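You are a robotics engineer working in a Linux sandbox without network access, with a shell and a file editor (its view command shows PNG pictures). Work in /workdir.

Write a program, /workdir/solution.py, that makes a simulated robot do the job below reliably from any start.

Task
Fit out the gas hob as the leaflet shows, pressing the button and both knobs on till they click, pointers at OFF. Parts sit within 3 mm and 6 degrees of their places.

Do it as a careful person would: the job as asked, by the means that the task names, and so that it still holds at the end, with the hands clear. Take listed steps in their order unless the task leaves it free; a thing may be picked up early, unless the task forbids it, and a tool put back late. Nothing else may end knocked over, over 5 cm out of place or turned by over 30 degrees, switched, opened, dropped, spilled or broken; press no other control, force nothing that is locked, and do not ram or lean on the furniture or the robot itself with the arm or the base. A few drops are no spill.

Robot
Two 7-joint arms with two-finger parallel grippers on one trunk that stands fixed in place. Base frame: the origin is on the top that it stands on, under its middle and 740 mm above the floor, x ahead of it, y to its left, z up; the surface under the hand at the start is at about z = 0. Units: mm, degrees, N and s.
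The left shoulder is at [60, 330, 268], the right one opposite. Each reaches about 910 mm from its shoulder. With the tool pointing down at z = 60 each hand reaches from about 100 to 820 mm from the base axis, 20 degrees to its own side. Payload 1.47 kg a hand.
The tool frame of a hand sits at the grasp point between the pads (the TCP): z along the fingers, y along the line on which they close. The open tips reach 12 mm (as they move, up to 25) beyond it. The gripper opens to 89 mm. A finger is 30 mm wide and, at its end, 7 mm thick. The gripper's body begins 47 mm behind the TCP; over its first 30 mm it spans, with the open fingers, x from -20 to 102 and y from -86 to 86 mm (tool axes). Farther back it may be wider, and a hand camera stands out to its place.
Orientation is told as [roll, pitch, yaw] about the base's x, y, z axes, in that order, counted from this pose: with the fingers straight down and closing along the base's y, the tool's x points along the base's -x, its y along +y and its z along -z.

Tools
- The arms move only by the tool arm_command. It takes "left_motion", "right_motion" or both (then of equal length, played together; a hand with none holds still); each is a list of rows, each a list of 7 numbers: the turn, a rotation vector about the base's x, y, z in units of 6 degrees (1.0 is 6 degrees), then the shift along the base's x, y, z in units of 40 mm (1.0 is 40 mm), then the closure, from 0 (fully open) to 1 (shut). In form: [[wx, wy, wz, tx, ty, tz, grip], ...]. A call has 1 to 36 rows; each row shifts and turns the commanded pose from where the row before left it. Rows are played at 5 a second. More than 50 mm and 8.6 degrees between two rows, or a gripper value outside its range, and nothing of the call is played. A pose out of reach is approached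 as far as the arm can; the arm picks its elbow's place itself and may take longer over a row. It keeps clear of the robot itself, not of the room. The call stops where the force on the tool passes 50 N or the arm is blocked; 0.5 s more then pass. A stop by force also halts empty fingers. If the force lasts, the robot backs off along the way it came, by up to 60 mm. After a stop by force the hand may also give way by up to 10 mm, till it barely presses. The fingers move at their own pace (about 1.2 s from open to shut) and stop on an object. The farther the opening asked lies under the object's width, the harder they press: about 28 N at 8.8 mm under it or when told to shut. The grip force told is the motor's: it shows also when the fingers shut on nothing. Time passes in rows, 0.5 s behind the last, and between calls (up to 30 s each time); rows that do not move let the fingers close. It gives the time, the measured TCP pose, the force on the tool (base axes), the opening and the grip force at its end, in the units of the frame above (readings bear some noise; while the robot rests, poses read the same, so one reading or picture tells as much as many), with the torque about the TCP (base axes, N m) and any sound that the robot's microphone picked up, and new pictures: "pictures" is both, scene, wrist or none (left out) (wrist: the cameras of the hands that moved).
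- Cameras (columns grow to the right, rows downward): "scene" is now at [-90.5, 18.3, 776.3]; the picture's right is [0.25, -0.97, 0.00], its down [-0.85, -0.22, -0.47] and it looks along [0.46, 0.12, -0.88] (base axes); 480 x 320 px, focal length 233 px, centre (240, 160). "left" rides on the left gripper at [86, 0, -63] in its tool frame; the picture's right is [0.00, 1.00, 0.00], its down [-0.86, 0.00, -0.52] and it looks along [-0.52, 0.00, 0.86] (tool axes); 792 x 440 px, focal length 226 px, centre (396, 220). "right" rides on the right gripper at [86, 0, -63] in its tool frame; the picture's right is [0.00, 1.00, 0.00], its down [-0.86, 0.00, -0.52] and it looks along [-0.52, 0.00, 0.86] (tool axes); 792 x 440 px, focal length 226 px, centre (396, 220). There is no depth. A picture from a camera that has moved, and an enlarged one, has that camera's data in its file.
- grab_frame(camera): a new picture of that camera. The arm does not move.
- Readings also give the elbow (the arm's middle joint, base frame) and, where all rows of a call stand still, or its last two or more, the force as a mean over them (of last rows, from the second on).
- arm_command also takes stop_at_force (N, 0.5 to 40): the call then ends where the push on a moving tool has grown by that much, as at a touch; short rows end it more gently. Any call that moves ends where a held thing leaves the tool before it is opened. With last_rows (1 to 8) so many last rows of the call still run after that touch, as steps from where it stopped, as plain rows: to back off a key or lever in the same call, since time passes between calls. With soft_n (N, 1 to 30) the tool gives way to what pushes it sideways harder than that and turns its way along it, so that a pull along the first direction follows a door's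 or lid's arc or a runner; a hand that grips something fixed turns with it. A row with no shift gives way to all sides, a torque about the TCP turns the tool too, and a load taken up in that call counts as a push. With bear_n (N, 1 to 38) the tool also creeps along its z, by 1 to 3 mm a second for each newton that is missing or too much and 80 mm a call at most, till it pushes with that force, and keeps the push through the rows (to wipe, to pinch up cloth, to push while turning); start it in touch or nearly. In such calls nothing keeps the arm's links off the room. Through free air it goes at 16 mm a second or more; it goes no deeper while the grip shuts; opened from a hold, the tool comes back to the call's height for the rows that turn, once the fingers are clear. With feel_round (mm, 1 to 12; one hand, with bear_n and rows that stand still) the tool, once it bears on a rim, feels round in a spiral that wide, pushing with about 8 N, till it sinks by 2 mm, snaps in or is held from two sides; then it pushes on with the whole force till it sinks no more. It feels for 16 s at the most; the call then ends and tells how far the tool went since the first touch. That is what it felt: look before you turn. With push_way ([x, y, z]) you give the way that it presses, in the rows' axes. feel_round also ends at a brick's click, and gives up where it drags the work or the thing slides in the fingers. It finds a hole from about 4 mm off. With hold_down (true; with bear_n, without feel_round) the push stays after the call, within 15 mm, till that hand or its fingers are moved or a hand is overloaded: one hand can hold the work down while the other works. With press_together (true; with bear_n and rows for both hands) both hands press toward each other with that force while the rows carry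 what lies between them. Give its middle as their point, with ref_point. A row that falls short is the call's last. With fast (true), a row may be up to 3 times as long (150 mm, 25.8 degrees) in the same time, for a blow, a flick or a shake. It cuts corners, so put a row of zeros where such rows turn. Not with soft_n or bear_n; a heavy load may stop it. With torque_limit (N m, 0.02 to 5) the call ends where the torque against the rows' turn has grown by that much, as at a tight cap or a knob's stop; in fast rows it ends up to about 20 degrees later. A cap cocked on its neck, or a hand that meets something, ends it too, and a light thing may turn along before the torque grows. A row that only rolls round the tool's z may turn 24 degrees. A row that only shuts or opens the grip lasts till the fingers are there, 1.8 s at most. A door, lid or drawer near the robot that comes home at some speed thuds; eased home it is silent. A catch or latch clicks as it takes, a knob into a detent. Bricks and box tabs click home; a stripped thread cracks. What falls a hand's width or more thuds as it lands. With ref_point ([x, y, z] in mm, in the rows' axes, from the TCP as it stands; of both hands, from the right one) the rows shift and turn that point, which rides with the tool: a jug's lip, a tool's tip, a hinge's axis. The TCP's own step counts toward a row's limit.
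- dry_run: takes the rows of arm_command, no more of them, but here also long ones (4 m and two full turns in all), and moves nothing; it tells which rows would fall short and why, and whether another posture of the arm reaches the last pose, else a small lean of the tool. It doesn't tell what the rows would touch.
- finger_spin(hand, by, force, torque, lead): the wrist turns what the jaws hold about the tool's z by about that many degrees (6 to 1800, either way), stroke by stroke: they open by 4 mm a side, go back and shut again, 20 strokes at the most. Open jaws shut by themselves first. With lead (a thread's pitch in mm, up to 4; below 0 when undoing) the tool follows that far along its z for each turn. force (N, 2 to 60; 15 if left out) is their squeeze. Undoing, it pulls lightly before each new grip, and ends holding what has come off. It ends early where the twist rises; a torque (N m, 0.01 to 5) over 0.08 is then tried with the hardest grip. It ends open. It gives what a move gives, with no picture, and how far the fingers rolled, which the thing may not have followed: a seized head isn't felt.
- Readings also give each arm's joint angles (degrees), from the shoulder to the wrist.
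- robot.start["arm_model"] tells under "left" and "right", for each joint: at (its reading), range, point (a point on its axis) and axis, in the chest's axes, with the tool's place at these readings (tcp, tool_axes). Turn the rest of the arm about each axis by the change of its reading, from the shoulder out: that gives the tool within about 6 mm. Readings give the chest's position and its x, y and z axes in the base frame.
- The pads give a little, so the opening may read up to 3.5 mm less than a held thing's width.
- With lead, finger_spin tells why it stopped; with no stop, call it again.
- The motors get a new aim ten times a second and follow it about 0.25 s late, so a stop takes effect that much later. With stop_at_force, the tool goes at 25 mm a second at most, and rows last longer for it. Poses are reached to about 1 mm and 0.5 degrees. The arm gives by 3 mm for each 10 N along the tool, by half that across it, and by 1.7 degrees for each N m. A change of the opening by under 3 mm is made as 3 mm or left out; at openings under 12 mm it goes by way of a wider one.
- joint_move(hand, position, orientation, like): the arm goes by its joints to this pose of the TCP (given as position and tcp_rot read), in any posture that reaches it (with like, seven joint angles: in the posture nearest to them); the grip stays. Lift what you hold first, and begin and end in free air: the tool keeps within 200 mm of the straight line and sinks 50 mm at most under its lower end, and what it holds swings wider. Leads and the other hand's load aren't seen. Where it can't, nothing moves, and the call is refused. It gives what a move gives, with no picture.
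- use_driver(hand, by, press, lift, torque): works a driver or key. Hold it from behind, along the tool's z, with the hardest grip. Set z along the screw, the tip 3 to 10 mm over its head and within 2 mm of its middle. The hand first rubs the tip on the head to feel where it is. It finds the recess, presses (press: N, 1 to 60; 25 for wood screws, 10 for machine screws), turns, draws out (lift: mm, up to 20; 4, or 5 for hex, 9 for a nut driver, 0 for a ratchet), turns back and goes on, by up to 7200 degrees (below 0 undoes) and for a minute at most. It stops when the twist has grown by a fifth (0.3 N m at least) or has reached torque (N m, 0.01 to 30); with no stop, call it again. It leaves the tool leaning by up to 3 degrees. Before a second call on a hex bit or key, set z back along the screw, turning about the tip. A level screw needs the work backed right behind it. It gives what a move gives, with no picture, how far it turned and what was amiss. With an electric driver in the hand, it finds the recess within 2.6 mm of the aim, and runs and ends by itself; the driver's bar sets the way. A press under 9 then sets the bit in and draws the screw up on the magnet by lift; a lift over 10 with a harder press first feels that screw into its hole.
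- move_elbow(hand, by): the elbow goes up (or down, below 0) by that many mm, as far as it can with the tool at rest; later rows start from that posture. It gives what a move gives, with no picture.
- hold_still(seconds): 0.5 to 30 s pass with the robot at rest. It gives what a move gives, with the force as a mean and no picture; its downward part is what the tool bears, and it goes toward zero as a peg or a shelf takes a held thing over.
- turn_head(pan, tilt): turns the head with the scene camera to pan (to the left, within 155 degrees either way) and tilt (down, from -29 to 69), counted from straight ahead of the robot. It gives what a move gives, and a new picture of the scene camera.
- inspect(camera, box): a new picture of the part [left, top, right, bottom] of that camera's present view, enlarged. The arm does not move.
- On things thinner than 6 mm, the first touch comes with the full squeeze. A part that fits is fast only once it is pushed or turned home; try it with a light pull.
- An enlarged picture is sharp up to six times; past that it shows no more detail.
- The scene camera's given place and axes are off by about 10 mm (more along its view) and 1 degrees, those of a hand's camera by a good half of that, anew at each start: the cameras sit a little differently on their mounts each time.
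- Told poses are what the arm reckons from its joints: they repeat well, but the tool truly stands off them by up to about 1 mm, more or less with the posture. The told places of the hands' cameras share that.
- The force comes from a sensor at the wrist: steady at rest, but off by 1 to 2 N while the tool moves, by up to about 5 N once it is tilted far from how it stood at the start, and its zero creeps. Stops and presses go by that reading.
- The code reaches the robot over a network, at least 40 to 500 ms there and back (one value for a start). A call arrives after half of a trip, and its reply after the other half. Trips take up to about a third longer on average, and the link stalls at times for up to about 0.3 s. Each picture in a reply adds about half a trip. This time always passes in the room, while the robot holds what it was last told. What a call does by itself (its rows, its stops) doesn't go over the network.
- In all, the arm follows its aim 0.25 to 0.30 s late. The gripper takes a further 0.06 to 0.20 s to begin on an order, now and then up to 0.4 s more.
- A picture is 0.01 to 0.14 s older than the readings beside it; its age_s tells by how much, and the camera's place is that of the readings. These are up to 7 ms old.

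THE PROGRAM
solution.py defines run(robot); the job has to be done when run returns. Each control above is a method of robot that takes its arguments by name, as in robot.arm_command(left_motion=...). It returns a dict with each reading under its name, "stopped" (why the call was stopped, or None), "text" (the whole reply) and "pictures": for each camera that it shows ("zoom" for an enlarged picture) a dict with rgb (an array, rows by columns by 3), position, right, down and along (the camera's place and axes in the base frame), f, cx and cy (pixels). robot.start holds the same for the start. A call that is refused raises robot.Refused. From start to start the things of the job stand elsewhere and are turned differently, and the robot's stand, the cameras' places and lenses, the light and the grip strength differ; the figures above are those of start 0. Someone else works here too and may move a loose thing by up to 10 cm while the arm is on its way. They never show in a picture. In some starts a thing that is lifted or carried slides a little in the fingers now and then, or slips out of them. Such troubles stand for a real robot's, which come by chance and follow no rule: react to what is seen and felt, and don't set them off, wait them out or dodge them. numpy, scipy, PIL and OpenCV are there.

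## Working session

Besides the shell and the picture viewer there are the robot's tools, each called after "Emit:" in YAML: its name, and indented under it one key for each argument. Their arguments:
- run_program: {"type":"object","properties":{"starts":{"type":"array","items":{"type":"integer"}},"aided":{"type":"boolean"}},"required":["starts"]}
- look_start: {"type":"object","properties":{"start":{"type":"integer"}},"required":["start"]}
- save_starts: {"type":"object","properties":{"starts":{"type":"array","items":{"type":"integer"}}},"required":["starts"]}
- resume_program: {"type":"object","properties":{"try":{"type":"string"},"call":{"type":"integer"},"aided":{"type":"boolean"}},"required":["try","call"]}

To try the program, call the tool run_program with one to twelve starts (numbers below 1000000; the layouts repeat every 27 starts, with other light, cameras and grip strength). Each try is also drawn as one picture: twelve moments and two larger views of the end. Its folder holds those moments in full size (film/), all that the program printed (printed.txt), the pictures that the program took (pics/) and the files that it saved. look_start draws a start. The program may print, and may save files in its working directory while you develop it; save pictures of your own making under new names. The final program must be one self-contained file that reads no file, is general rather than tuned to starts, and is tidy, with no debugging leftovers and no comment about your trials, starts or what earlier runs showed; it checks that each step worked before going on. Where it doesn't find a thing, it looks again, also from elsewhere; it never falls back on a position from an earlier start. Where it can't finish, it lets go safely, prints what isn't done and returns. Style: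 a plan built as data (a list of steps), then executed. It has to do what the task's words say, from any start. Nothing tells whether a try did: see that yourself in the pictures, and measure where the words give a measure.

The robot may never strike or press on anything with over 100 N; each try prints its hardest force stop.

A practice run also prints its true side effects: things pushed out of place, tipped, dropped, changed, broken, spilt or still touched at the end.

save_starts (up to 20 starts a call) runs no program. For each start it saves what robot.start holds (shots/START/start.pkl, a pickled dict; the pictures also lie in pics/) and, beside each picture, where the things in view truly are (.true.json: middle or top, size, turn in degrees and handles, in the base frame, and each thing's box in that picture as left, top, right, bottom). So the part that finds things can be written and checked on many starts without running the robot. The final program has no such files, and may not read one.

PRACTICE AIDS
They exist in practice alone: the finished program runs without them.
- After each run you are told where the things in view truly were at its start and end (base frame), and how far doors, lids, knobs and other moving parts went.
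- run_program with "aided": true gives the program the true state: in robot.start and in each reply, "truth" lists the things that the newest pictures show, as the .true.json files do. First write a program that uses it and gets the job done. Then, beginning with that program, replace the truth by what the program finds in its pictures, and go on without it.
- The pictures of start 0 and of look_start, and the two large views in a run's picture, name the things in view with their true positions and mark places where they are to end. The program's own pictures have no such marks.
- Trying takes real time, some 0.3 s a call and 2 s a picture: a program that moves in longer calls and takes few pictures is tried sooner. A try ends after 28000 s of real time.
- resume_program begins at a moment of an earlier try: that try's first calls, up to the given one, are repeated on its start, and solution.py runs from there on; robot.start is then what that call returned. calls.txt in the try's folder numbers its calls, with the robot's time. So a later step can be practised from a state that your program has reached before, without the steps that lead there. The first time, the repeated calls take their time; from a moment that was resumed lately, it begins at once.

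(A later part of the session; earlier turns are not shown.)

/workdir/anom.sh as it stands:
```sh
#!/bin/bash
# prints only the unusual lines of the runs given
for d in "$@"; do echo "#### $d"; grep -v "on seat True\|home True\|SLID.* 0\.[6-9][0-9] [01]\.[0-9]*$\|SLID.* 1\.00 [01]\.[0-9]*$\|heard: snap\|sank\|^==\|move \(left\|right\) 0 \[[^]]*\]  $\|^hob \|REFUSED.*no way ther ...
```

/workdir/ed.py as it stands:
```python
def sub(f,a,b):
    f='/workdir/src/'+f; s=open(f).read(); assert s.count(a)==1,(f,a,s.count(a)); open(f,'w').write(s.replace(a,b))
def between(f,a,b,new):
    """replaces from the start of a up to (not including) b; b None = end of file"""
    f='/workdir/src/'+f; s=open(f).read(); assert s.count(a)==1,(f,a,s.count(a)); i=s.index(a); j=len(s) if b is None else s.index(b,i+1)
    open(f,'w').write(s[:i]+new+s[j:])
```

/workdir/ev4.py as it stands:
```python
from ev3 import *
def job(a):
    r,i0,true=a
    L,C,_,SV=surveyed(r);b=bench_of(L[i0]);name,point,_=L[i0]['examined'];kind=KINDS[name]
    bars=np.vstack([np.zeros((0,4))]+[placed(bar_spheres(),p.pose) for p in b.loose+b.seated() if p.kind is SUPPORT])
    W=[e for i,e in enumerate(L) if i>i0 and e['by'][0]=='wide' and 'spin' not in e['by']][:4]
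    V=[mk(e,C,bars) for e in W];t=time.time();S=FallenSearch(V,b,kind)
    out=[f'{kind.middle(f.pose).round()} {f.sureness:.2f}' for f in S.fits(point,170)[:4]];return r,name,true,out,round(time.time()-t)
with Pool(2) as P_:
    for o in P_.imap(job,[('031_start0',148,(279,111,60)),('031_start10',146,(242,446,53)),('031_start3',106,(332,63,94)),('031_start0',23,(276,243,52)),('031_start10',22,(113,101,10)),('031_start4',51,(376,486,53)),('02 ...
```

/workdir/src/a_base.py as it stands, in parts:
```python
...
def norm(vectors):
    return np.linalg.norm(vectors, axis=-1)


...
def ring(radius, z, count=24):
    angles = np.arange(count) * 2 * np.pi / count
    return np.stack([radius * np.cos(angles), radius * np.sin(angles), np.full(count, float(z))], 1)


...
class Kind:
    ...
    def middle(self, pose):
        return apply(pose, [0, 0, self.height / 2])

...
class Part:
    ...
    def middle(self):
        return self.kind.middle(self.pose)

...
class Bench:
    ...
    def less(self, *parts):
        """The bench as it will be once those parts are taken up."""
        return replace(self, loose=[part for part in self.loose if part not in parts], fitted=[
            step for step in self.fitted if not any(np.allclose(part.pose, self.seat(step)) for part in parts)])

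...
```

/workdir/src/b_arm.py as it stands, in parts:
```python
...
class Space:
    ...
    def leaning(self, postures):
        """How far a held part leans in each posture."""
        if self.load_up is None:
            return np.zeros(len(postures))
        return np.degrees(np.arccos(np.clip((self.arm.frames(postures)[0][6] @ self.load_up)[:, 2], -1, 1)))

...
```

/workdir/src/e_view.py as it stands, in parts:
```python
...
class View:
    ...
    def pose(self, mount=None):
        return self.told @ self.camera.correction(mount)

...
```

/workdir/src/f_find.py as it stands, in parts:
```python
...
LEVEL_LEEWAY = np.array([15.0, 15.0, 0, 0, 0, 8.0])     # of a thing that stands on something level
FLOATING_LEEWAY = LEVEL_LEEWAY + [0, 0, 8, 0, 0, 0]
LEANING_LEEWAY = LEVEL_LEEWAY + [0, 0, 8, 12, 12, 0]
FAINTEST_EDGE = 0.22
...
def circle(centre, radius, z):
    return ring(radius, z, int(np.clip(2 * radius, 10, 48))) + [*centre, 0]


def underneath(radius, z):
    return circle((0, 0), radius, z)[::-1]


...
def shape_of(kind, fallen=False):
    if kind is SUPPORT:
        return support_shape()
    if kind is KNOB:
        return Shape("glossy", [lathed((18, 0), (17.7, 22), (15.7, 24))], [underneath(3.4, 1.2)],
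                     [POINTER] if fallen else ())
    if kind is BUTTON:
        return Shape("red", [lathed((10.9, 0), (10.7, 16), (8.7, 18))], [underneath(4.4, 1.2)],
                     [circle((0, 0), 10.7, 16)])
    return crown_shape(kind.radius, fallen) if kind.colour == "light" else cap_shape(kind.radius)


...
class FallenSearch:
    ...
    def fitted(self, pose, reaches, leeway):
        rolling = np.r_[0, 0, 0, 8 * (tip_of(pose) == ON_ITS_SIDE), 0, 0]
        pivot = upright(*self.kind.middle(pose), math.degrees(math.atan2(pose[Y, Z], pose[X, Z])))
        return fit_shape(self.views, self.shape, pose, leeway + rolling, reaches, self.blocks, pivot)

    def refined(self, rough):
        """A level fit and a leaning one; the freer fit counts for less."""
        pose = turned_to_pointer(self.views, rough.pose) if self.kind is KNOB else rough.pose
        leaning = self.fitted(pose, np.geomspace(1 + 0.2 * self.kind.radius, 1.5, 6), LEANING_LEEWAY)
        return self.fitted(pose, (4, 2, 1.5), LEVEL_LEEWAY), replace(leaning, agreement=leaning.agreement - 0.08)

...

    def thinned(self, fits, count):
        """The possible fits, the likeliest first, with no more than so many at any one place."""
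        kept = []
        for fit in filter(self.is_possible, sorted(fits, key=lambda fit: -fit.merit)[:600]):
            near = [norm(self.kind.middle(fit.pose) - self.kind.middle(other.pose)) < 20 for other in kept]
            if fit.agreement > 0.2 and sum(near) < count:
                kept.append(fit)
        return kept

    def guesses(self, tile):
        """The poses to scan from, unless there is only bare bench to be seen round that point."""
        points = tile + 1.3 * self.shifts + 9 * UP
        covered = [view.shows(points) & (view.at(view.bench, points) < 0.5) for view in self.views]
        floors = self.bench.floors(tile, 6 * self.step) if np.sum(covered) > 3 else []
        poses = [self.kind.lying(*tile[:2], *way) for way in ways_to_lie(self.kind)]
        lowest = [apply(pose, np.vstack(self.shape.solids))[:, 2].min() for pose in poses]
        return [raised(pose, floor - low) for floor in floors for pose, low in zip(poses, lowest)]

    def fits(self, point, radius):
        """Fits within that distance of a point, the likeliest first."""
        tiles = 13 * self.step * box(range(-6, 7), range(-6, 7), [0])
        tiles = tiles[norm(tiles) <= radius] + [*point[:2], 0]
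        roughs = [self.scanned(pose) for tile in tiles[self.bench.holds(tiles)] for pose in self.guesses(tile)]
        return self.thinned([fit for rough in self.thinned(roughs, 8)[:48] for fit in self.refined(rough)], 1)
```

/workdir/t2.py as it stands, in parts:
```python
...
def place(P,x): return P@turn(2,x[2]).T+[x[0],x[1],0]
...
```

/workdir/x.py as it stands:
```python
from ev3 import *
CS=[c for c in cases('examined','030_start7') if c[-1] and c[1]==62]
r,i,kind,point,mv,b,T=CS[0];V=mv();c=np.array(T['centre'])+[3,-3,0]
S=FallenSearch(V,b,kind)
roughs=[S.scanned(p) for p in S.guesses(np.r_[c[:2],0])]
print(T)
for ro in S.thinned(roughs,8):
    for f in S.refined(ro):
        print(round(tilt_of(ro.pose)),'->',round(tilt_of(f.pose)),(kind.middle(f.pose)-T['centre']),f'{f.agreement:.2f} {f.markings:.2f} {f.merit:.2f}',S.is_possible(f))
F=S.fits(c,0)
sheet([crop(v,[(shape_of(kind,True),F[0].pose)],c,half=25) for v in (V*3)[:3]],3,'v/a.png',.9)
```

View /workdir/v/a.png

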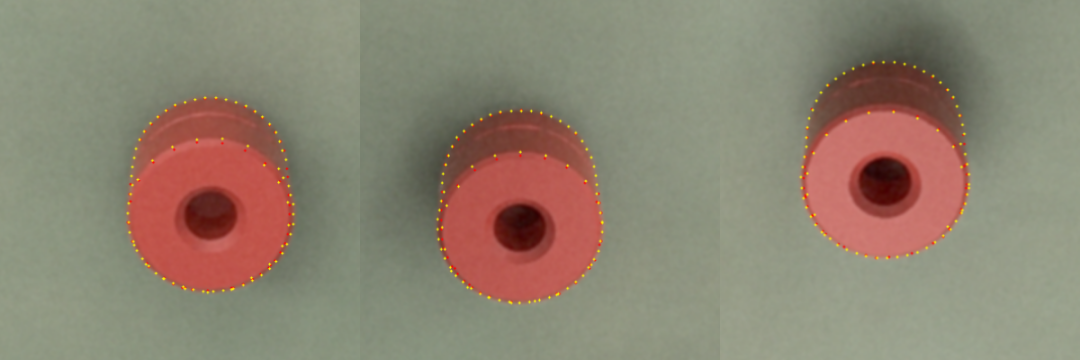

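```bash
cd /workdir && python3 - <<'E'
from ed import *
sub('src/f_find.py','''                     [circle((0, 0), 10.7, 16)])''','''                     [circle((0, 0), 10.7, 16), underneath(10.9, 0)])''')
sub('src/f_find.py','''        """A level fit and a leaning one; the freer fit counts for less."""''','''        """A level fit and a leaning one. The freer fit counts for less, the more so if it only floats."""''')
sub('src/f_find.py','''        return self.fitted(pose, (4, 2, 1.5), LEVEL_LEEWAY), replace(leaning, agreement=leaning.agreement - 0.08)''','''        leaning.agreement -= 0.16 if abs(leaning.pose[Z, Z]) > 0.998 else 0.08
        return self.fitted(pose, (4, 2, 1.5), LEVEL_LEEWAY), leaning''')
sub('src/f_find.py','''FLOATING_LEEWAY = LEVEL_LEEWAY + [0, 0, 8, 0, 0, 0]
''','')
E
cat ed.py; python3 x.py | head -8; python3 build.py log
```

```text
def sub(f,a,b):
    f='/workdir/src/'+f; s=open(f).read(); assert s.count(a)==1,(f,a,s.count(a)); open(f,'w').write(s.replace(a,b))
def between(f,a,b,new):
    """replaces from the start of a up to (not including) b; b None = end of file"""
    f='/workdir/src/'+f; s=open(f).read(); assert s.count(a)==1,(f,a,s.count(a)); i=s.index(a); j=len(s) if b is None else s.index(b,i+1)
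    open(f,'w').write(s[:i]+new+s[j:])
{'name': 'spark button', 'centre': [661.0, -442.0, 9.0], 'size': [22.0, 22.0, 18.0], 'yaw': 28.0, 'tilt': 180, 'foot_top_z': [0.0, 18.0]}
180 -> 180 [0.28 0.32 0.  ] 0.92 0.08 1.07 True
180 -> 180 [0.3  0.32 0.  ] 0.84 0.08 0.97 True
90 -> 90 [ 0.25 -0.51  1.9 ] 0.50 0.03 0.53 True
90 -> 85 [ 0.23 -0.42  2.  ] 0.46 0.03 0.49 True
0 -> 0 [0.13 0.35 0.  ] 0.61 0.14 0.76 True
0 -> 1 [0.33 0.25 2.54] 0.88 0.23 1.09 True
90 -> 90 [ 1.07 -0.19  1.9 ] 0.53 0.02 0.56 TrueTraceback (most recent call last):
  File "<stdin>", line 2, in <module>
  File "/workdir/ed.py", line 2, in sub
    f='/workdir/src/'+f; s=open(f).read(); assert s.count(a)==1,(f,a,s.count(a)); open(f,'w').write(s.replace(a,b))
                           ~~~~^^^
FileNotFoundError: [Errno 2] No such file or directory: '/workdir/src/src/f_find.py'
```

```bash
cd /workdir && python3 - <<'E'
from ed import *
sub('f_find.py','''                     [circle((0, 0), 10.7, 16)])''','''                     [circle((0, 0), 10.7, 16), underneath(10.9, 0)])''')
sub('f_find.py','''        """A level fit and a leaning one; the freer fit counts for less."""''','''        """A level fit and a leaning one. The freer fit counts for less, the more so if it only floats."""''')
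sub('f_find.py','''        return self.fitted(pose, (4, 2, 1.5), LEVEL_LEEWAY), replace(leaning, agreement=leaning.agreement - 0.08)''','''        leaning.agreement -= 0.16 if abs(leaning.pose[Z, Z]) > 0.998 else 0.08
        return self.fitted(pose, (4, 2, 1.5), LEVEL_LEEWAY), leaning''')
sub('f_find.py','''FLOATING_LEEWAY = LEVEL_LEEWAY + [0, 0, 8, 0, 0, 0]
''','')
E
python3 x.py | head -8; python3 build.py log; python3 ev3.py 029 030 031
```

```text
{'name': 'spark button', 'centre': [661.0, -442.0, 9.0], 'size': [22.0, 22.0, 18.0], 'yaw': 28.0, 'tilt': 180, 'foot_top_z': [0.0, 18.0]}
0 -> 0 [0.13 0.35 0.  ] 0.61 0.14 0.76 True
0 -> 1 [0.33 0.25 2.54] 0.80 0.23 0.99 True
180 -> 180 [0.3  0.31 0.  ] 0.91 0.27 1.13 True
180 -> 180 [0.31 0.3  0.01] 0.75 0.27 0.93 True
90 -> 90 [ 0.28 -0.53  1.9 ] 0.48 0.06 0.55 True
90 -> 86 [ 0.34 -0.41  1.84] 0.46 0.07 0.52 True
90 -> 90 [ 1.07 -0.19  1.9 ] 0.53 0.02 0.56 True
030_start4 64 spark button sure 0.32 sight 1.00 tilt 90 / 0 [  6.  -6. -22.] 0.8s
030_start8 64 spark button sure 0.87 sight 1.00 tilt 180 / 0 [ 0. -1.  0.] 0.6s
74 cases
```

```bash
cd /workdir && sed -i "s/030_start7/030_start8/; s/==62/==64/" x.py && python3 x.py | head -7
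```

```text
{'name': 'spark button', 'centre': [308.0, 288.0, 65.0], 'size': [22.0, 22.0, 18.0], 'yaw': 24.0, 'tilt': 0, 'foot_top_z': [56.0, 74.0]}
180 -> 180 [ 0.09 -0.55  0.  ] 0.87 0.22 1.07 True
180 -> 179 [ 0.01 -0.5  -0.64] 0.69 0.21 0.86 True
0 -> 0 [-0.03 -0.5   0.  ] 0.76 0.16 0.94 True
0 -> 1 [ 0.04 -0.54  1.9 ] 0.79 0.22 0.98 True
90 -> 90 [ 0.96 -0.32  1.9 ] 0.52 0.03 0.54 True
90 -> 93 [ 1.07 -0.46  0.87] 0.40 0.06 0.45 True
```

View /workdir/v/a.png

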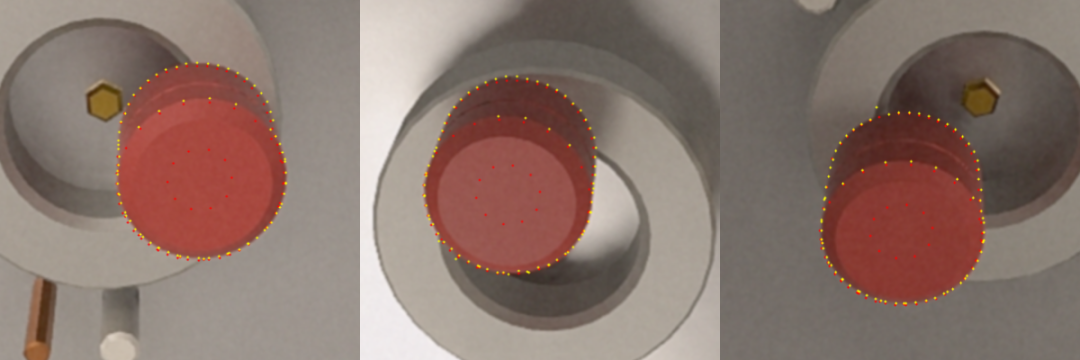

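```bash
cd /workdir && python3 - <<'E'
from ed import *
sub('f_find.py','''    return circle((0, 0), radius, z)[::-1]''','''    return ring(radius, z, 30)[::-1]''')
E
python3 x.py | head -7; python3 build.py log; python3 ev3.py 029 030 031
```

```text
{'name': 'spark button', 'centre': [308.0, 288.0, 65.0], 'size': [22.0, 22.0, 18.0], 'yaw': 24.0, 'tilt': 0, 'foot_top_z': [56.0, 74.0]}
0 -> 0 [-0.03 -0.5   0.  ] 0.76 0.16 0.94 True
0 -> 1 [ 0.04 -0.54  1.9 ] 0.79 0.22 0.98 True
180 -> 180 [ 0.1  -0.56  0.  ] 0.71 0.22 0.88 True
180 -> 179 [ 0.01 -0.51 -0.63] 0.55 0.22 0.68 True
90 -> 90 [ 0.96 -0.32  1.9 ] 0.52 0.03 0.54 True
90 -> 92 [ 1.16 -0.46  0.96] 0.36 0.07 0.41 True
030_start4 64 spark button sure 0.32 sight 1.00 tilt 90 / 0 [ 10.  -9. -22.] 0.8s
031_start4 51 small burner cap sure 0.62 sight 1.00 tilt 0 / 172 [-0.  0. -3.] 0.8s
74 cases
```

```bash
cd /workdir && sed -i "s/030_start8/031_start4/; s/==64/==51/; s/half=25/half=40/" x.py && python3 x.py | head -16
```

```text
{'name': 'small burner cap', 'centre': [376.0, 486.0, 53.0], 'size': [46.0, 46.0, 16.0], 'yaw': -145.0, 'tilt': 172, 'foot_top_z': [41.0, 64.0]}
0 -> 0 [-0.26  0.35 -3.  ] 0.62 0.00 0.62 True
0 -> 9 [-0.78 -0.58 -5.82] 0.84 0.00 0.84 False
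20 -> 20 [-0.48 -0.53 -1.36] 0.53 0.00 0.53 True
20 -> 9 [-0.77 -0.58 -5.85] 0.83 0.00 0.83 False
20 -> 20 [-0.02 -0.23 -1.36] 0.50 0.00 0.50 True
20 -> 9 [-0.79 -0.56 -5.81] 0.83 0.00 0.83 False
20 -> 20 [-0.79  0.32 -1.36] 0.48 0.00 0.48 True
20 -> 9 [-0.77 -0.57 -5.83] 0.83 0.00 0.83 False
20 -> 20 [ 0.17 -0.02 -1.36] 0.47 0.00 0.47 True
20 -> 9 [-0.78 -0.58 -5.83] 0.83 0.00 0.83 False
20 -> 20 [-0.77 -0.98 -1.36] 0.43 0.00 0.43 True
20 -> 9 [-0.78 -0.57 -5.8 ] 0.84 0.00 0.84 False
20 -> 20 [-0.83  0.1  -1.36] 0.50 0.00 0.50 True
20 -> 9 [-0.78 -0.57 -5.83] 0.84 0.00 0.84 False
20 -> 20 [-0.82 -0.63 -1.36] 0.41 0.00 0.41 True
```

View /workdir/v/a.png

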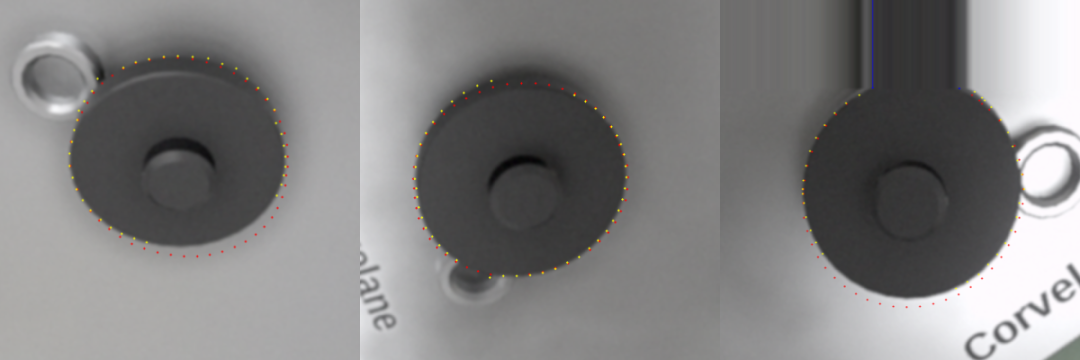

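```bash
cd /workdir && python3 - <<'E'
from ed import *
between('f_find.py','''    def thinned(self, fits, count):''','''    def guesses(''','''    def thinned(self, fits, count, sort_of):
        """The possible fits, the likeliest first, with no more than so many of a sort at any one place."""
        kept = []
        for fit in filter(self.is_possible, sorted(fits, key=lambda fit: -fit.merit)[:600]):
            alike = [norm(self.kind.middle(fit.pose) - self.kind.middle(other.pose)) < 20
                     for other in kept if sort_of(other.pose) == sort_of(fit.pose)]
            if fit.agreement > 0.2 and sum(alike) < count:
                kept.append(fit)
        return kept

''')
sub('f_find.py','''        return self.thinned([fit for rough in self.thinned(roughs, 8)[:48] for fit in self.refined(rough)], 1)''','''        fits = [fit for rough in self.thinned(roughs, 4, tip_of)[:60] for fit in self.refined(rough)]
        return self.thinned(fits, 1, lambda pose: None)''')
E
python3 build.py log; python3 ev3.py 029 030 031; python3 ev4.py 029 030 031 | tail -12
```

```text
030_start4 64 spark button sure 0.32 sight 1.00 tilt 90 / 0 [  7.  -8. -22.] 0.7s
031_start4 51 small burner cap sure 0.62 sight 1.00 tilt 172 / 172 [-0. -0. -1.] 0.8s
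74 cases
031_start0 knob (279, 111, 60) ['[279. 111.  60.] 0.86', '[235. 390.  60.] 0.53', '[235. 250.  60.] 0.52', '[321. 160.  93.] 0.36'] 10
031_start10 spark button (242, 446, 53) ['[241. 446.  53.] 0.87', '[340. 494.  52.] 0.55', '[284. 526.  53.] 0.52', '[357. 291.  53.] 0.47'] 13
031_start3 knob (332, 63, 94) ['[332.  63.  94.] 0.67', '[264.  -5.  61.] 0.54', '[258.  42.  60.] 0.48', '[263.  16.  62.] 0.43'] 10
031_start0 small burner crown (276, 243, 52) ['[276. 243.  51.] 0.64', '[321. 159.  73.] 0.48', '[307. 336.  58.] 0.48', '[316. 321.  73.] 0.45'] 29
031_start10 small burner crown (113, 101, 10) ['[113. 102.   9.] 1.00', '[196.  61.  22.] 0.43', '[ 99. 340.  22.] 0.38', '[ 23. 297.  23.] 0.31'] 17
031_start4 small burner cap (376, 486, 53) ['[376. 485.  51.] 0.79', '[334. 623.  22.] 0.57', '[526. 624.  50.] 0.51', '[518. 602.  65.] 0.36'] 23
029_start0 small burner crown (294, 200, 58) ['[295. 200.  61.] 0.56', '[171. 263.  58.] 0.51', '[316. 162.  59.] 0.40', '[309. 328.  64.] 0.46'] 29
```

Emit:
run_program:
  starts: [5,6,21,22,23,24,25,26]

```text
start 5: the program ran to its end; ended at 556 s after 367 calls; force stops 0; side effects: none; picture: runs/033_start5/film.png
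truly, at the start (base frame, mm): gas hob middle [284.0, 265.0, 33.0], turned -93.0 degrees; large burner crown middle [216.0, 675.0, 10.0], turned -29.0 degrees; large burner cap middle [34.0, 571.0, 8.0], turned 158.0 degrees; pan support middle [405.0, 615.0, 24.0], turned -115.0 degrees; small burner crown middle [68.0, 183.0, 10.0], turned -56.0 degrees; small burner cap middle [172.0, -5.0, 8.0], turned -88.0 degrees; pan support middle [411.0, -122.0, 24.0], turned -113.0 degrees; hob knob middle [91.0, 459.0, 12.0], turned 168.0 degrees; hob knob middle [66.0, 93.0, 12.0], turned -108.0 degrees; spark button middle [230.0, -111.0, 9.0], turned -31.0 degrees; gas hob leaflet middle [563.0, 224.0, 133.0], turned -79.0 degrees
truly, at the end (base frame, mm): gas hob middle [284.0, 265.0, 33.0], turned -93.0 degrees; large burner cap middle [290.0, 401.0, 68.0], turned 85.0 degrees; pan support middle [290.0, 399.0, 66.0], turned -92.0 degrees; small burner cap middle [283.0, 224.0, 68.0], turned -46.0 degrees; pan support middle [282.0, 223.0, 66.0], turned -93.0 degrees; hob knob middle [274.0, 82.0, 56.0], turned -93.0 degrees; hob knob middle [348.0, 79.0, 56.0], turned -93.0 degrees; spark button middle [202.0, 86.0, 53.0], turned -19.0 degrees; gas hob leaflet middle [563.0, 224.0, 133.0], turned -79.0 degrees

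start 6: the program ran to its end; ended at 743 s after 453 calls; force stops 0; side effects: none; picture: runs/033_start6/film.png
truly, at the start (base frame, mm): gas hob middle [523.0, 310.0, 33.0], turned -141.0 degrees; large burner crown middle [335.0, 415.0, 10.0], turned -88.0 degrees; large burner cap middle [722.0, 611.0, 8.0], turned 86.0 degrees; pan support middle [934.0, 402.0, 24.0], turned 137.0 degrees; small burner crown middle [124.0, 127.0, 10.0], turned 108.0 degrees; small burner cap middle [249.0, 324.0, 8.0], turned -118.0 degrees; pan support middle [250.0, -69.0, 24.0], turned -60.0 degrees; hob knob middle [733.0, 274.0, 12.0], turned 137.0 degrees; hob knob middle [266.0, 191.0, 12.0], turned 77.0 degrees; spark button middle [149.0, 356.0, 9.0], turned -70.0 degrees; gas hob leaflet middle [747.0, 76.0, 133.0], turned -139.0 degrees
truly, at the end (base frame, mm): gas hob middle [523.0, 310.0, 33.0], turned -141.0 degrees; large burner crown middle [629.0, 396.0, 57.0], turned 100.0 degrees; large burner cap middle [628.0, 396.0, 68.0], turned 169.0 degrees; pan support middle [627.0, 395.0, 66.0], turned 39.0 degrees; small burner cap middle [491.0, 284.0, 68.0], turned -46.0 degrees; pan support middle [490.0, 283.0, 66.0], turned 39.0 degrees; hob knob middle [427.0, 138.0, 56.0], turned -141.0 degrees; hob knob middle [380.0, 195.0, 56.0], turned -141.0 degrees; spark button middle [335.0, 251.0, 53.0], turned -105.0 degrees; gas hob leaflet middle [747.0, 76.0, 133.0], turned -139.0 degrees

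start 21: the program ran to its end; ended at 462 s after 329 calls; force stops 0; side effects: none; picture: runs/033_start21/film.png
truly, at the start (base frame, mm): gas hob middle [431.0, -316.0, 33.0], turned 60.0 degrees; large burner crown middle [103.0, -190.0, 10.0], turned -65.0 degrees; large burner cap middle [351.0, -74.0, 8.0], turned 127.0 degrees; pan support middle [301.0, 163.0, 24.0], turned -40.0 degrees; small burner crown middle [727.0, -504.0, 10.0], turned 58.0 degrees; small burner cap middle [482.0, -636.0, 8.0], turned -178.0 degrees; pan support middle [820.0, -374.0, 24.0], turned -122.0 degrees; hob knob middle [237.0, -171.0, 12.0], turned 114.0 degrees; hob knob middle [660.0, -435.0, 12.0], turned -169.0 degrees; spark button middle [580.0, -543.0, 9.0], turned 53.0 degrees; gas hob leaflet middle [686.0, -22.0, 133.0], turned -45.0 degrees
truly, at the end (base frame, mm): gas hob middle [431.0, -316.0, 33.0], turned 60.0 degrees; large burner crown middle [365.0, -432.0, 57.0], turned -105.0 degrees; large burner cap middle [364.0, -433.0, 68.0], turned 68.0 degrees; pan support middle [453.0, -279.0, 66.0], turned -120.0 degrees; small burner crown middle [452.0, -279.0, 57.0], turned 45.0 degrees; small burner cap middle [452.0, -279.0, 68.0], turned -163.0 degrees; pan support middle [365.0, -434.0, 66.0], turned 150.0 degrees; hob knob middle [524.0, -158.0, 56.0], turned 60.0 degrees; hob knob middle [460.0, -121.0, 56.0], turned 59.0 degrees; spark button middle [587.0, -194.0, 53.0], turned 86.0 degrees; gas hob leaflet middle [686.0, -22.0, 133.0], turned -45.0 degrees

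start 22: the program ran to its end; ended at 559 s after 392 calls; force stops 0; side effects: none; picture: runs/033_start22/film.png
truly, at the start (base frame, mm): gas hob middle [311.0, 232.0, 33.0], turned -83.0 degrees; large burner crown middle [65.0, 218.0, 10.0], turned -128.0 degrees; pan support middle [385.0, 634.0, 24.0], turned 55.0 degrees; small burner crown middle [139.0, -193.0, 10.0], turned 151.0 degrees; small burner cap middle [323.0, -146.0, 8.0], turned 59.0 degrees; pan support middle [558.0, -102.0, 24.0], turned -170.0 degrees; hob knob middle [462.0, 389.0, 12.0], turned -143.0 degrees; hob knob middle [299.0, -52.0, 12.0], turned 58.0 degrees; spark button middle [209.0, -176.0, 9.0], turned -117.0 degrees; gas hob leaflet middle [632.0, 266.0, 133.0], turned -88.0 degrees
truly, at the end (base frame, mm): gas hob middle [311.0, 232.0, 33.0], turned -83.0 degrees; large burner crown middle [296.0, 366.0, 57.0], turned -158.0 degrees; large burner cap middle [296.0, 366.0, 68.0], turned -164.0 degrees; pan support middle [316.0, 189.0, 66.0], turned 6.0 degrees; small burner crown middle [316.0, 190.0, 57.0], turned 127.0 degrees; small burner cap middle [316.0, 190.0, 68.0], turned 96.0 degrees; pan support middle [295.0, 366.0, 66.0], turned 97.0 degrees; hob knob middle [403.0, 58.0, 56.0], turned -83.0 degrees; hob knob middle [330.0, 50.0, 56.0], turned -84.0 degrees; spark button middle [258.0, 41.0, 53.0], turned -95.0 degrees; gas hob leaflet middle [632.0, 266.0, 133.0], turned -88.0 degrees

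start 23: the program ran to its end; ended at 505 s after 345 calls; force stops 0; side effects: none; picture: runs/033_start23/film.png
truly, at the start (base frame, mm): gas hob middle [304.0, 191.0, 33.0], turned -94.0 degrees; large burner crown middle [184.0, 642.0, 10.0], turned 178.0 degrees; large burner cap middle [237.0, 506.0, 8.0], turned 47.0 degrees; pan support middle [491.0, 595.0, 24.0], turned 98.0 degrees; small burner crown middle [84.0, 182.0, 10.0], turned -42.0 degrees; small burner cap middle [412.0, -207.0, 8.0], turned -17.0 degrees; pan support middle [576.0, -134.0, 24.0], turned -12.0 degrees; hob knob middle [506.0, 398.0, 12.0], turned 111.0 degrees; hob knob middle [195.0, -90.0, 12.0], turned 15.0 degrees; spark button middle [345.0, -207.0, 9.0], turned -145.0 degrees; gas hob leaflet middle [663.0, 181.0, 133.0], turned -91.0 degrees
truly, at the end (base frame, mm): gas hob middle [304.0, 191.0, 33.0], turned -94.0 degrees; large burner cap middle [312.0, 326.0, 68.0], turned -1.0 degrees; pan support middle [302.0, 148.0, 66.0], turned -4.0 degrees; small burner cap middle [302.0, 150.0, 68.0], turned 9.0 degrees; pan support middle [313.0, 325.0, 66.0], turned 176.0 degrees; hob knob middle [291.0, 9.0, 56.0], turned -93.0 degrees; hob knob middle [365.0, 4.0, 56.0], turned -93.0 degrees; spark button middle [219.0, 13.0, 53.0], turned -149.0 degrees; gas hob leaflet middle [663.0, 181.0, 133.0], turned -91.0 degrees

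start 24: the program ran to its end; ended at 802 s after 282 calls; force stops 0; side effects: none; picture: runs/033_start24/film.png
truly, at the start (base frame, mm): gas hob middle [467.0, 236.0, 33.0], turned -129.0 degrees; large burner crown middle [711.0, 487.0, 10.0], turned -158.0 degrees; large burner cap middle [555.0, 621.0, 8.0], turned 127.0 degrees; pan support middle [865.0, 395.0, 24.0], turned -114.0 degrees; small burner crown middle [249.0, 370.0, 10.0], turned -34.0 degrees; small burner cap middle [240.0, 274.0, 8.0], turned -124.0 degrees; pan support middle [313.0, -139.0, 24.0], turned 171.0 degrees; hob knob middle [638.0, 641.0, 12.0], turned 110.0 degrees; hob knob middle [130.0, 173.0, 12.0], turned -143.0 degrees; spark button middle [255.0, 32.0, 9.0], turned -116.0 degrees; gas hob leaflet middle [676.0, 45.0, 133.0], turned -136.0 degrees
truly, at the end (base frame, mm):

start 25: the program ran to its end; ended at 655 s after 391 calls; force stops 0; side effects: none; picture: runs/033_start25/film.png
truly, at the start (base frame, mm): gas hob middle [366.0, 315.0, 33.0], turned 40.0 degrees; large burner crown middle [625.0, 508.0, 10.0], turned -1.0 degrees; large burner cap middle [672.0, 715.0, 8.0], turned 128.0 degrees; pan support middle [808.0, 388.0, 24.0], turned -135.0 degrees; small burner crown middle [61.0, 104.0, 10.0], turned -152.0 degrees; small burner cap middle [380.0, 86.0, 8.0], turned -125.0 degrees; pan support middle [354.0, -127.0, 24.0], turned 12.0 degrees; hob knob middle [622.0, 293.0, 12.0], turned 167.0 degrees; hob knob middle [321.0, 53.0, 12.0], turned -56.0 degrees; spark button middle [191.0, -70.0, 9.0], turned -39.0 degrees; gas hob leaflet middle [680.0, 19.0, 133.0], turned -137.0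 degrees
truly, at the end (base frame, mm): gas hob middle [366.0, 315.0, 33.0], turned 40.0 degrees; large burner cap middle [262.0, 229.0, 68.0], turned -90.0 degrees; pan support middle [264.0, 228.0, 66.0], turned 40.0 degrees; small burner crown middle [399.0, 343.0, 57.0], turned -79.0 degrees; small burner cap middle [399.0, 343.0, 68.0], turned -144.0 degrees; pan support middle [397.0, 343.0, 66.0], turned 40.0 degrees; hob knob middle [507.0, 432.0, 56.0], turned 40.0 degrees; hob knob middle [459.0, 489.0, 56.0], turned 40.0 degrees; spark button middle [554.0, 377.0, 53.0], turned -28.0 degrees; gas hob leaflet middle [680.0, 19.0, 133.0], turned -137.0 degrees

start 26: the program ran to its end; ended at 717 s after 441 calls; force stops 0; side effects: none; picture: runs/033_start26/film.png
truly, at the start (base frame, mm): gas hob middle [386.0, 393.0, 33.0], turned 126.0 degrees; large burner crown middle [747.0, 680.0, 10.0], turned 88.0 degrees; large burner cap middle [556.0, 661.0, 8.0], turned -120.0 degrees; pan support middle [866.0, 364.0, 24.0], turned -74.0 degrees; small burner crown middle [218.0, 142.0, 10.0], turned -108.0 degrees; small burner cap middle [77.0, 96.0, 8.0], turned -25.0 degrees; pan support middle [243.0, -29.0, 24.0], turned -146.0 degrees; hob knob middle [691.0, 484.0, 12.0], turned -74.0 degrees; hob knob middle [233.0, 251.0, 12.0], turned -35.0 degrees; spark button middle [134.0, 239.0, 9.0], turned 72.0 degrees; gas hob leaflet middle [609.0, -27.0, 133.0], turned -140.0 degrees
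truly, at the end (base frame, mm): gas hob middle [386.0, 393.0, 33.0], turned 126.0 degrees; large burner crown middle [465.0, 283.0, 57.0], turned 67.0 degrees; large burner cap middle [464.0, 282.0, 68.0], turned -144.0 degrees; pan support middle [466.0, 284.0, 66.0], turned -53.0 degrees; small burner crown middle [361.0, 427.0, 57.0], turned -83.0 degrees; small burner cap middle [361.0, 427.0, 68.0], turned -19.0 degrees; pan support middle [362.0, 427.0, 66.0], turned -54.0 degrees; hob knob middle [220.0, 499.0, 56.0], turned 126.0 degrees; hob knob middle [280.0, 542.0, 56.0], turned 126.0 degrees; spark button middle [338.0, 585.0, 53.0], turned 5.0 degrees
```

```bash
cd /workdir && W=200 ./anom.sh runs/033_start24 | head -60; W=170 ./anom.sh runs/033_start{5,6,21,22,23,25,26} | head -90
```

```text
#### runs/033_start24
   82 155.6 joint_move left [426.9, 466.6, 217.1] [-6.9, -7.3, -100.6] w 15.5 heard: thud stopped (left hand): the held thing left the tool; the commanded pose is now the measured one
small crown on its cup: the small burner crown slipped out of the fingers
   scout [422. 465.] pic 23 3 14s
   scout [510. 419.] pic 26 3 31s
   scout [365. 564.] pic 29 3 5s
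   scout [365. 274.] pic 32 3 -> [345. 281.   9.] t180 0.60 28s
   close [345. 281.] pic 35 3 -> [345. 281.   9.] t180 0.75 3s
   move left 12 [345. 281.   9.] (array([319., 356.]), 180)  TILT 180
   120 295.8 arm_command left [334.6, 288.8, 59.5] [0.6, 12.3, 146.0] w 62.5 stopped in row 2 (left hand): touch; 
small crown on its cup: the fingers did not get hold of the small burner crown
   scout [345. 281.] pic 38 3 -> [345. 281.   9.] t180 0.63 28s
   close [345. 281.] pic 41 3 -> [345. 281.   9.] t180 0.87 4s
   move right 12 [345. 281.   9.] (array([171.,  59.]), 180)  TILT 180
   149 374.9 arm_command right [334.6, 289.0, 59.1] [0.1, 12.2, 145.7] w 62.5 stopped in row 3 (right hand): touch; 
small crown on its cup: the fingers did not get hold of the small burner crown
   scout [345. 281.] pic 44 3 -> [345. 281.   9.] t180 0.73 26s
   close [345. 281.] pic 47 3 -> [346. 281.   9.] t180 0.81 3s
   move left 12 [346. 281.   9.] (array([319., 356.]), 180)  TILT 180
   176 452.1 arm_command left [334.8, 288.2, 59.6] [0.6, 12.4, 145.7] w 62.5 stopped in row 2 (left hand): touch; 
small crown on its cup: the fingers did not get hold of the small burner crown
   scout [346. 281.] pic 50 3 -> [346. 281.   9.] t180 0.73 27s
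   close [346. 281.] pic 53 3 -> [346. 281.   9.] t180 0.84 3s
   move left 12 [346. 281.   9.] (array([319., 356.]), 180)  TILT 180
   196 514.4 arm_command left [335.1, 288.2, 59.5] [0.5, 12.1, 145.3] w 62.5 stopped in row 2 (left hand): touch; 
small crown on its cup: the fingers did not get hold of the small burner crown
   scout [346. 281.] pic 56 3 -> [346. 281.   9.] t180 0.73 25s
   close [346. 281.] pic 59 3 -> [346. 281.   9.] t180 0.76 3s
   move left 12 [346. 281.   9.] (array([319., 356.]), 180)  TILT 180
   216 576.0 arm_command left [333.9, 287.8, 59.6] [0.7, 12.1, 146.1] w 62.8 stopped in row 2 (left hand): touch; 
small crown on its cup: the fingers did not get hold of the small burner crown
   scout [346. 281.] pic 62 3 -> [346. 281.   9.] t180 0.74 24s
   close [346. 281.] pic 65 3 -> [346. 281.   9.] t180 0.82 3s
   move left -12 [346. 281.   9.] (array([319., 356.]), 180)  TILT 180
   236 641.3 arm_command left [335.3, 287.6, 59.8] [-0.6, -12.1, -34.2] w 62.5 stopped in row 2 (left hand): touch; 
small crown on its cup: the fingers did not get hold of the small burner crown
   scout [346. 281.] pic 68 3 -> [345. 281.   9.] t180 0.72 23s
   close [345. 281.] pic 71 3 -> [346. 281.   9.] t180 0.82 3s
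   move left -12 [346. 281.   9.] (array([319., 356.]), 180)  TILT 180
   256 699.3 arm_command left [334.3, 288.6, 59.3] [-0.5, -12.1, -34.1] w 62.5 stopped in row 2 (left hand): touch; 
small crown on its cup: the fingers did not get hold of the small burner crown
   scout [346. 281.] pic 74 3 -> [345. 281.   9.] t180 0.69 25s
   close [345. 281.] pic 77 3 -> [346. 281.   9.] t180 0.76 3s
   NO MOVE
   scout [346. 281.] pic 80 3 -> [346. 281.   9.] t180 0.70 25s
   close [346. 281.] pic 83 3 -> [346. 281.   9.] t180 0.80 3s
   NO MOVE
no small burner crown is in sight and in reach
Not done: small crown on its cup; large crown on its cup; small cap on its crown; large cap on its crown; pan support over the small burner; pan support over the large burner; rear knob, pointer at OF
real s 1211 cpu 365
#### runs/033_start5
   home False [-1.3  0.5  2.5]
front knob, pointer at OFF: the knob cannot be put there with this grip
   scout [331. -64.] pic 83 3 -> [333. -65.  12.] t0 0.91 -> [384.  65.  87.] t90 0.48 6s
   close [333. -65.] pic 86 3 -> [333. -66.  12.] t0 0.93 0s
The hob is fitted out.
real s 903 cpu 42
#### runs/033_start6
   on seat False small burner crown 1.6 mm 0.0 deg 0.76 1.00 pic 24
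   98 169.1 arm_command left [334.1, 414.6, 112.1] [-0.1, 0.2, -165.1] w 7.9 stopped in row 8 (left hand): the held thing left the tool; the commanded pose is now the mea
large crown on its cup: the large burner crown slipped out of the fingers
   scout [333. 414.] pic 30 3 -> [334. 501.   9.] t180 0.77 26s
   close [334. 501.] pic 33 3 -> [334. 500.   9.] t180 0.85 2s
   move right 57 [334. 500.   9.] (array([155., 140.]), 90)  TILT 180
   scout [150. 131.] pic 36 3 -> [174. 181.  10.] t0 0.69 13s
   close [174. 181.] pic 39 3 -> [173. 181.  10.] t0 0.79 1s
   on seat False small burner cap 1.6 mm 0.0 deg 0.96 1.00 pic 55
   move left 33 [933. 403.  24.]  [-50.  -4.   0.]
pan support over the large burner: the pan support is no longer where it was
   move left 24 [933. 403.  24.]  [-50.  -4.   0.]
   move left 33 [885. 398.  24.]  
pan support over the large burner: the pan support is no longer where it was
   move left 42 [912. 451.  24.]  
   on seat False knob 1.6 mm 0.1 deg 0.82 1.00 pic 96
   move left -24 [148. 357.   9.] (array([330., 410.]), 0) 
The hob is fitted out.
real s 1174 cpu 93
#### runs/033_start21
   on seat False pan support 1.6 mm 0.1 deg 0.85 0.83 pic 56
   move right 12 [ 819. -374.   24.]  
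The hob is fitted out.
real s 784 cpu 35
#### runs/033_start22
   move right -12 [ 65. 219.  10.] (array([182., -78.]), 0) 
   126 214.7 arm_command left [181.3, -77.7, 120.1] [0.1, 0.1, 105.2] w 48.1 heard: thud stopped in row 8 (left hand): the held thing left the tool; the commanded pose is
large crown on its cup: the large burner crown slipped out of the fingers
   scout [181. -78.] pic 34 3 -> [196. -79.  10.] t1 0.57 17s
   close [196. -79.] pic 37 3 -> [196. -79.  10.] t0 0.91 1s
   252 375.9 joint_move left [475.9, -129.6, 198.9] [0.1, -0.6, -125.7] w 0.0 heard: thud stopped (left hand): the held thing left the tool; the commanded pose is now the
pan support over the large burner: the pan support slipped out of the fingers
   scout [ 451. -164.] pic 76 3 -> [ 480. -139.   24.] t0 0.98 6s
   close [ 480. -139.] pic 79 3 -> [ 480. -139.   24.] t0 0.98 1s
   320 466.8 arm_command left [403.7, 57.2, 93.6] [0.1, 0.0, -158.9] w 0.0 stopped in row 20 (left hand): touch; 
The hob is fitted out.
real s 896 cpu 65
#### runs/033_start23
   206 305.6 arm_command left [534.0, -125.1, 118.6] [0.0, -0.2, -11.7] w 0.0 stopped in row 6 (left hand): the held thing left the tool; the commanded pose is now the me
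pan support over the large burner: the pan support slipped out of the fingers
   scout [ 575. -133.] pic 62 3 -> [ 572. -134.   24.] t0 0.98 -> [598.  12.  24.] t0 0.41 9s
   close [ 572. -134.] pic 65 3 -> [ 572. -134.   24.] t0 0.97 1s
The hob is fitted out.
real s 771 cpu 41
#### runs/033_start25
   move left 12 [808. 390.  24.]  
   SLID pic 61 [  9.   -0.6 -11.8] tilt 6.5 0.12 0.73
pan support over the large burner: the pan support does not sit well in the fingers
   scout [ 346. -194.] pic 64 3 -> [274. -59.  24.] t0 0.73 4s
   close [274. -59.] pic 67 3 -> [274. -59.  24.] t0 0.95 1s
   SLID pic 98 [ 5.7  0.4 -7.4] tilt 3.0 0.58 0.65
   320 530.7 arm_command left [555.7, 378.3, 76.6] [-0.1, -9.3, -170.1] w 21.5 the left went: [-1.0, -0.1, -0.8]
   home False [0.5 0.1 2.6]
   on seat False spark button 1.9 mm 0.0 deg 0.85 1.00 pic 104
   on seat False spark button 3.0 mm 0.0 deg 0.81 1.00 pic 105
spark button: the spark button is not on its seat
   scout [551. 376.] pic 108 3 -> [554. 378.  54.] t1 0.79 10s
   close [554. 378.] pic 111 3 -> [554. 378.  55.] t0 0.68 0s
   363 609.7 arm_command left [553.6, 378.3, 142.8] [0.1, 0.4, -89.9] w 21.5 heard: pop
The hob is fitted out.
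real s 1101 cpu 55
#### runs/033_start26
   move left 12 [748. 681.  10.] (array([557., 536.]), 0) 
   move left 24 [867. 364.  24.]  
   home False [13.3  0.6 -1.3]
   move right -12 [134. 239.   9.] (array([228., 114.]), 0) 
   on seat False spark button 7.4 mm 0.0 deg 0.33 1.00 pic 100
spark button: the spark button is not on its seat
   scout [334. 582.] pic 103 3 -> [327. 571.  51.] t0 0.92 -> [338. 420.  53.] t90 0.82 10s
   close [327. 571.] pic 106 3 -> [327. 571.  51.] t0 0.91 0s
   SLID pic 107 [ 1.7 -3.4 -2.1] tilt 1.3 0.56 0.53
   SLID pic 111 [ 2.2 -0.4 -2.2] tilt 6.4 0.58 0.53
   home False [ 0.7 -0.6  2.3]
The hob is fitted out.
real s 1248 cpu 60
```

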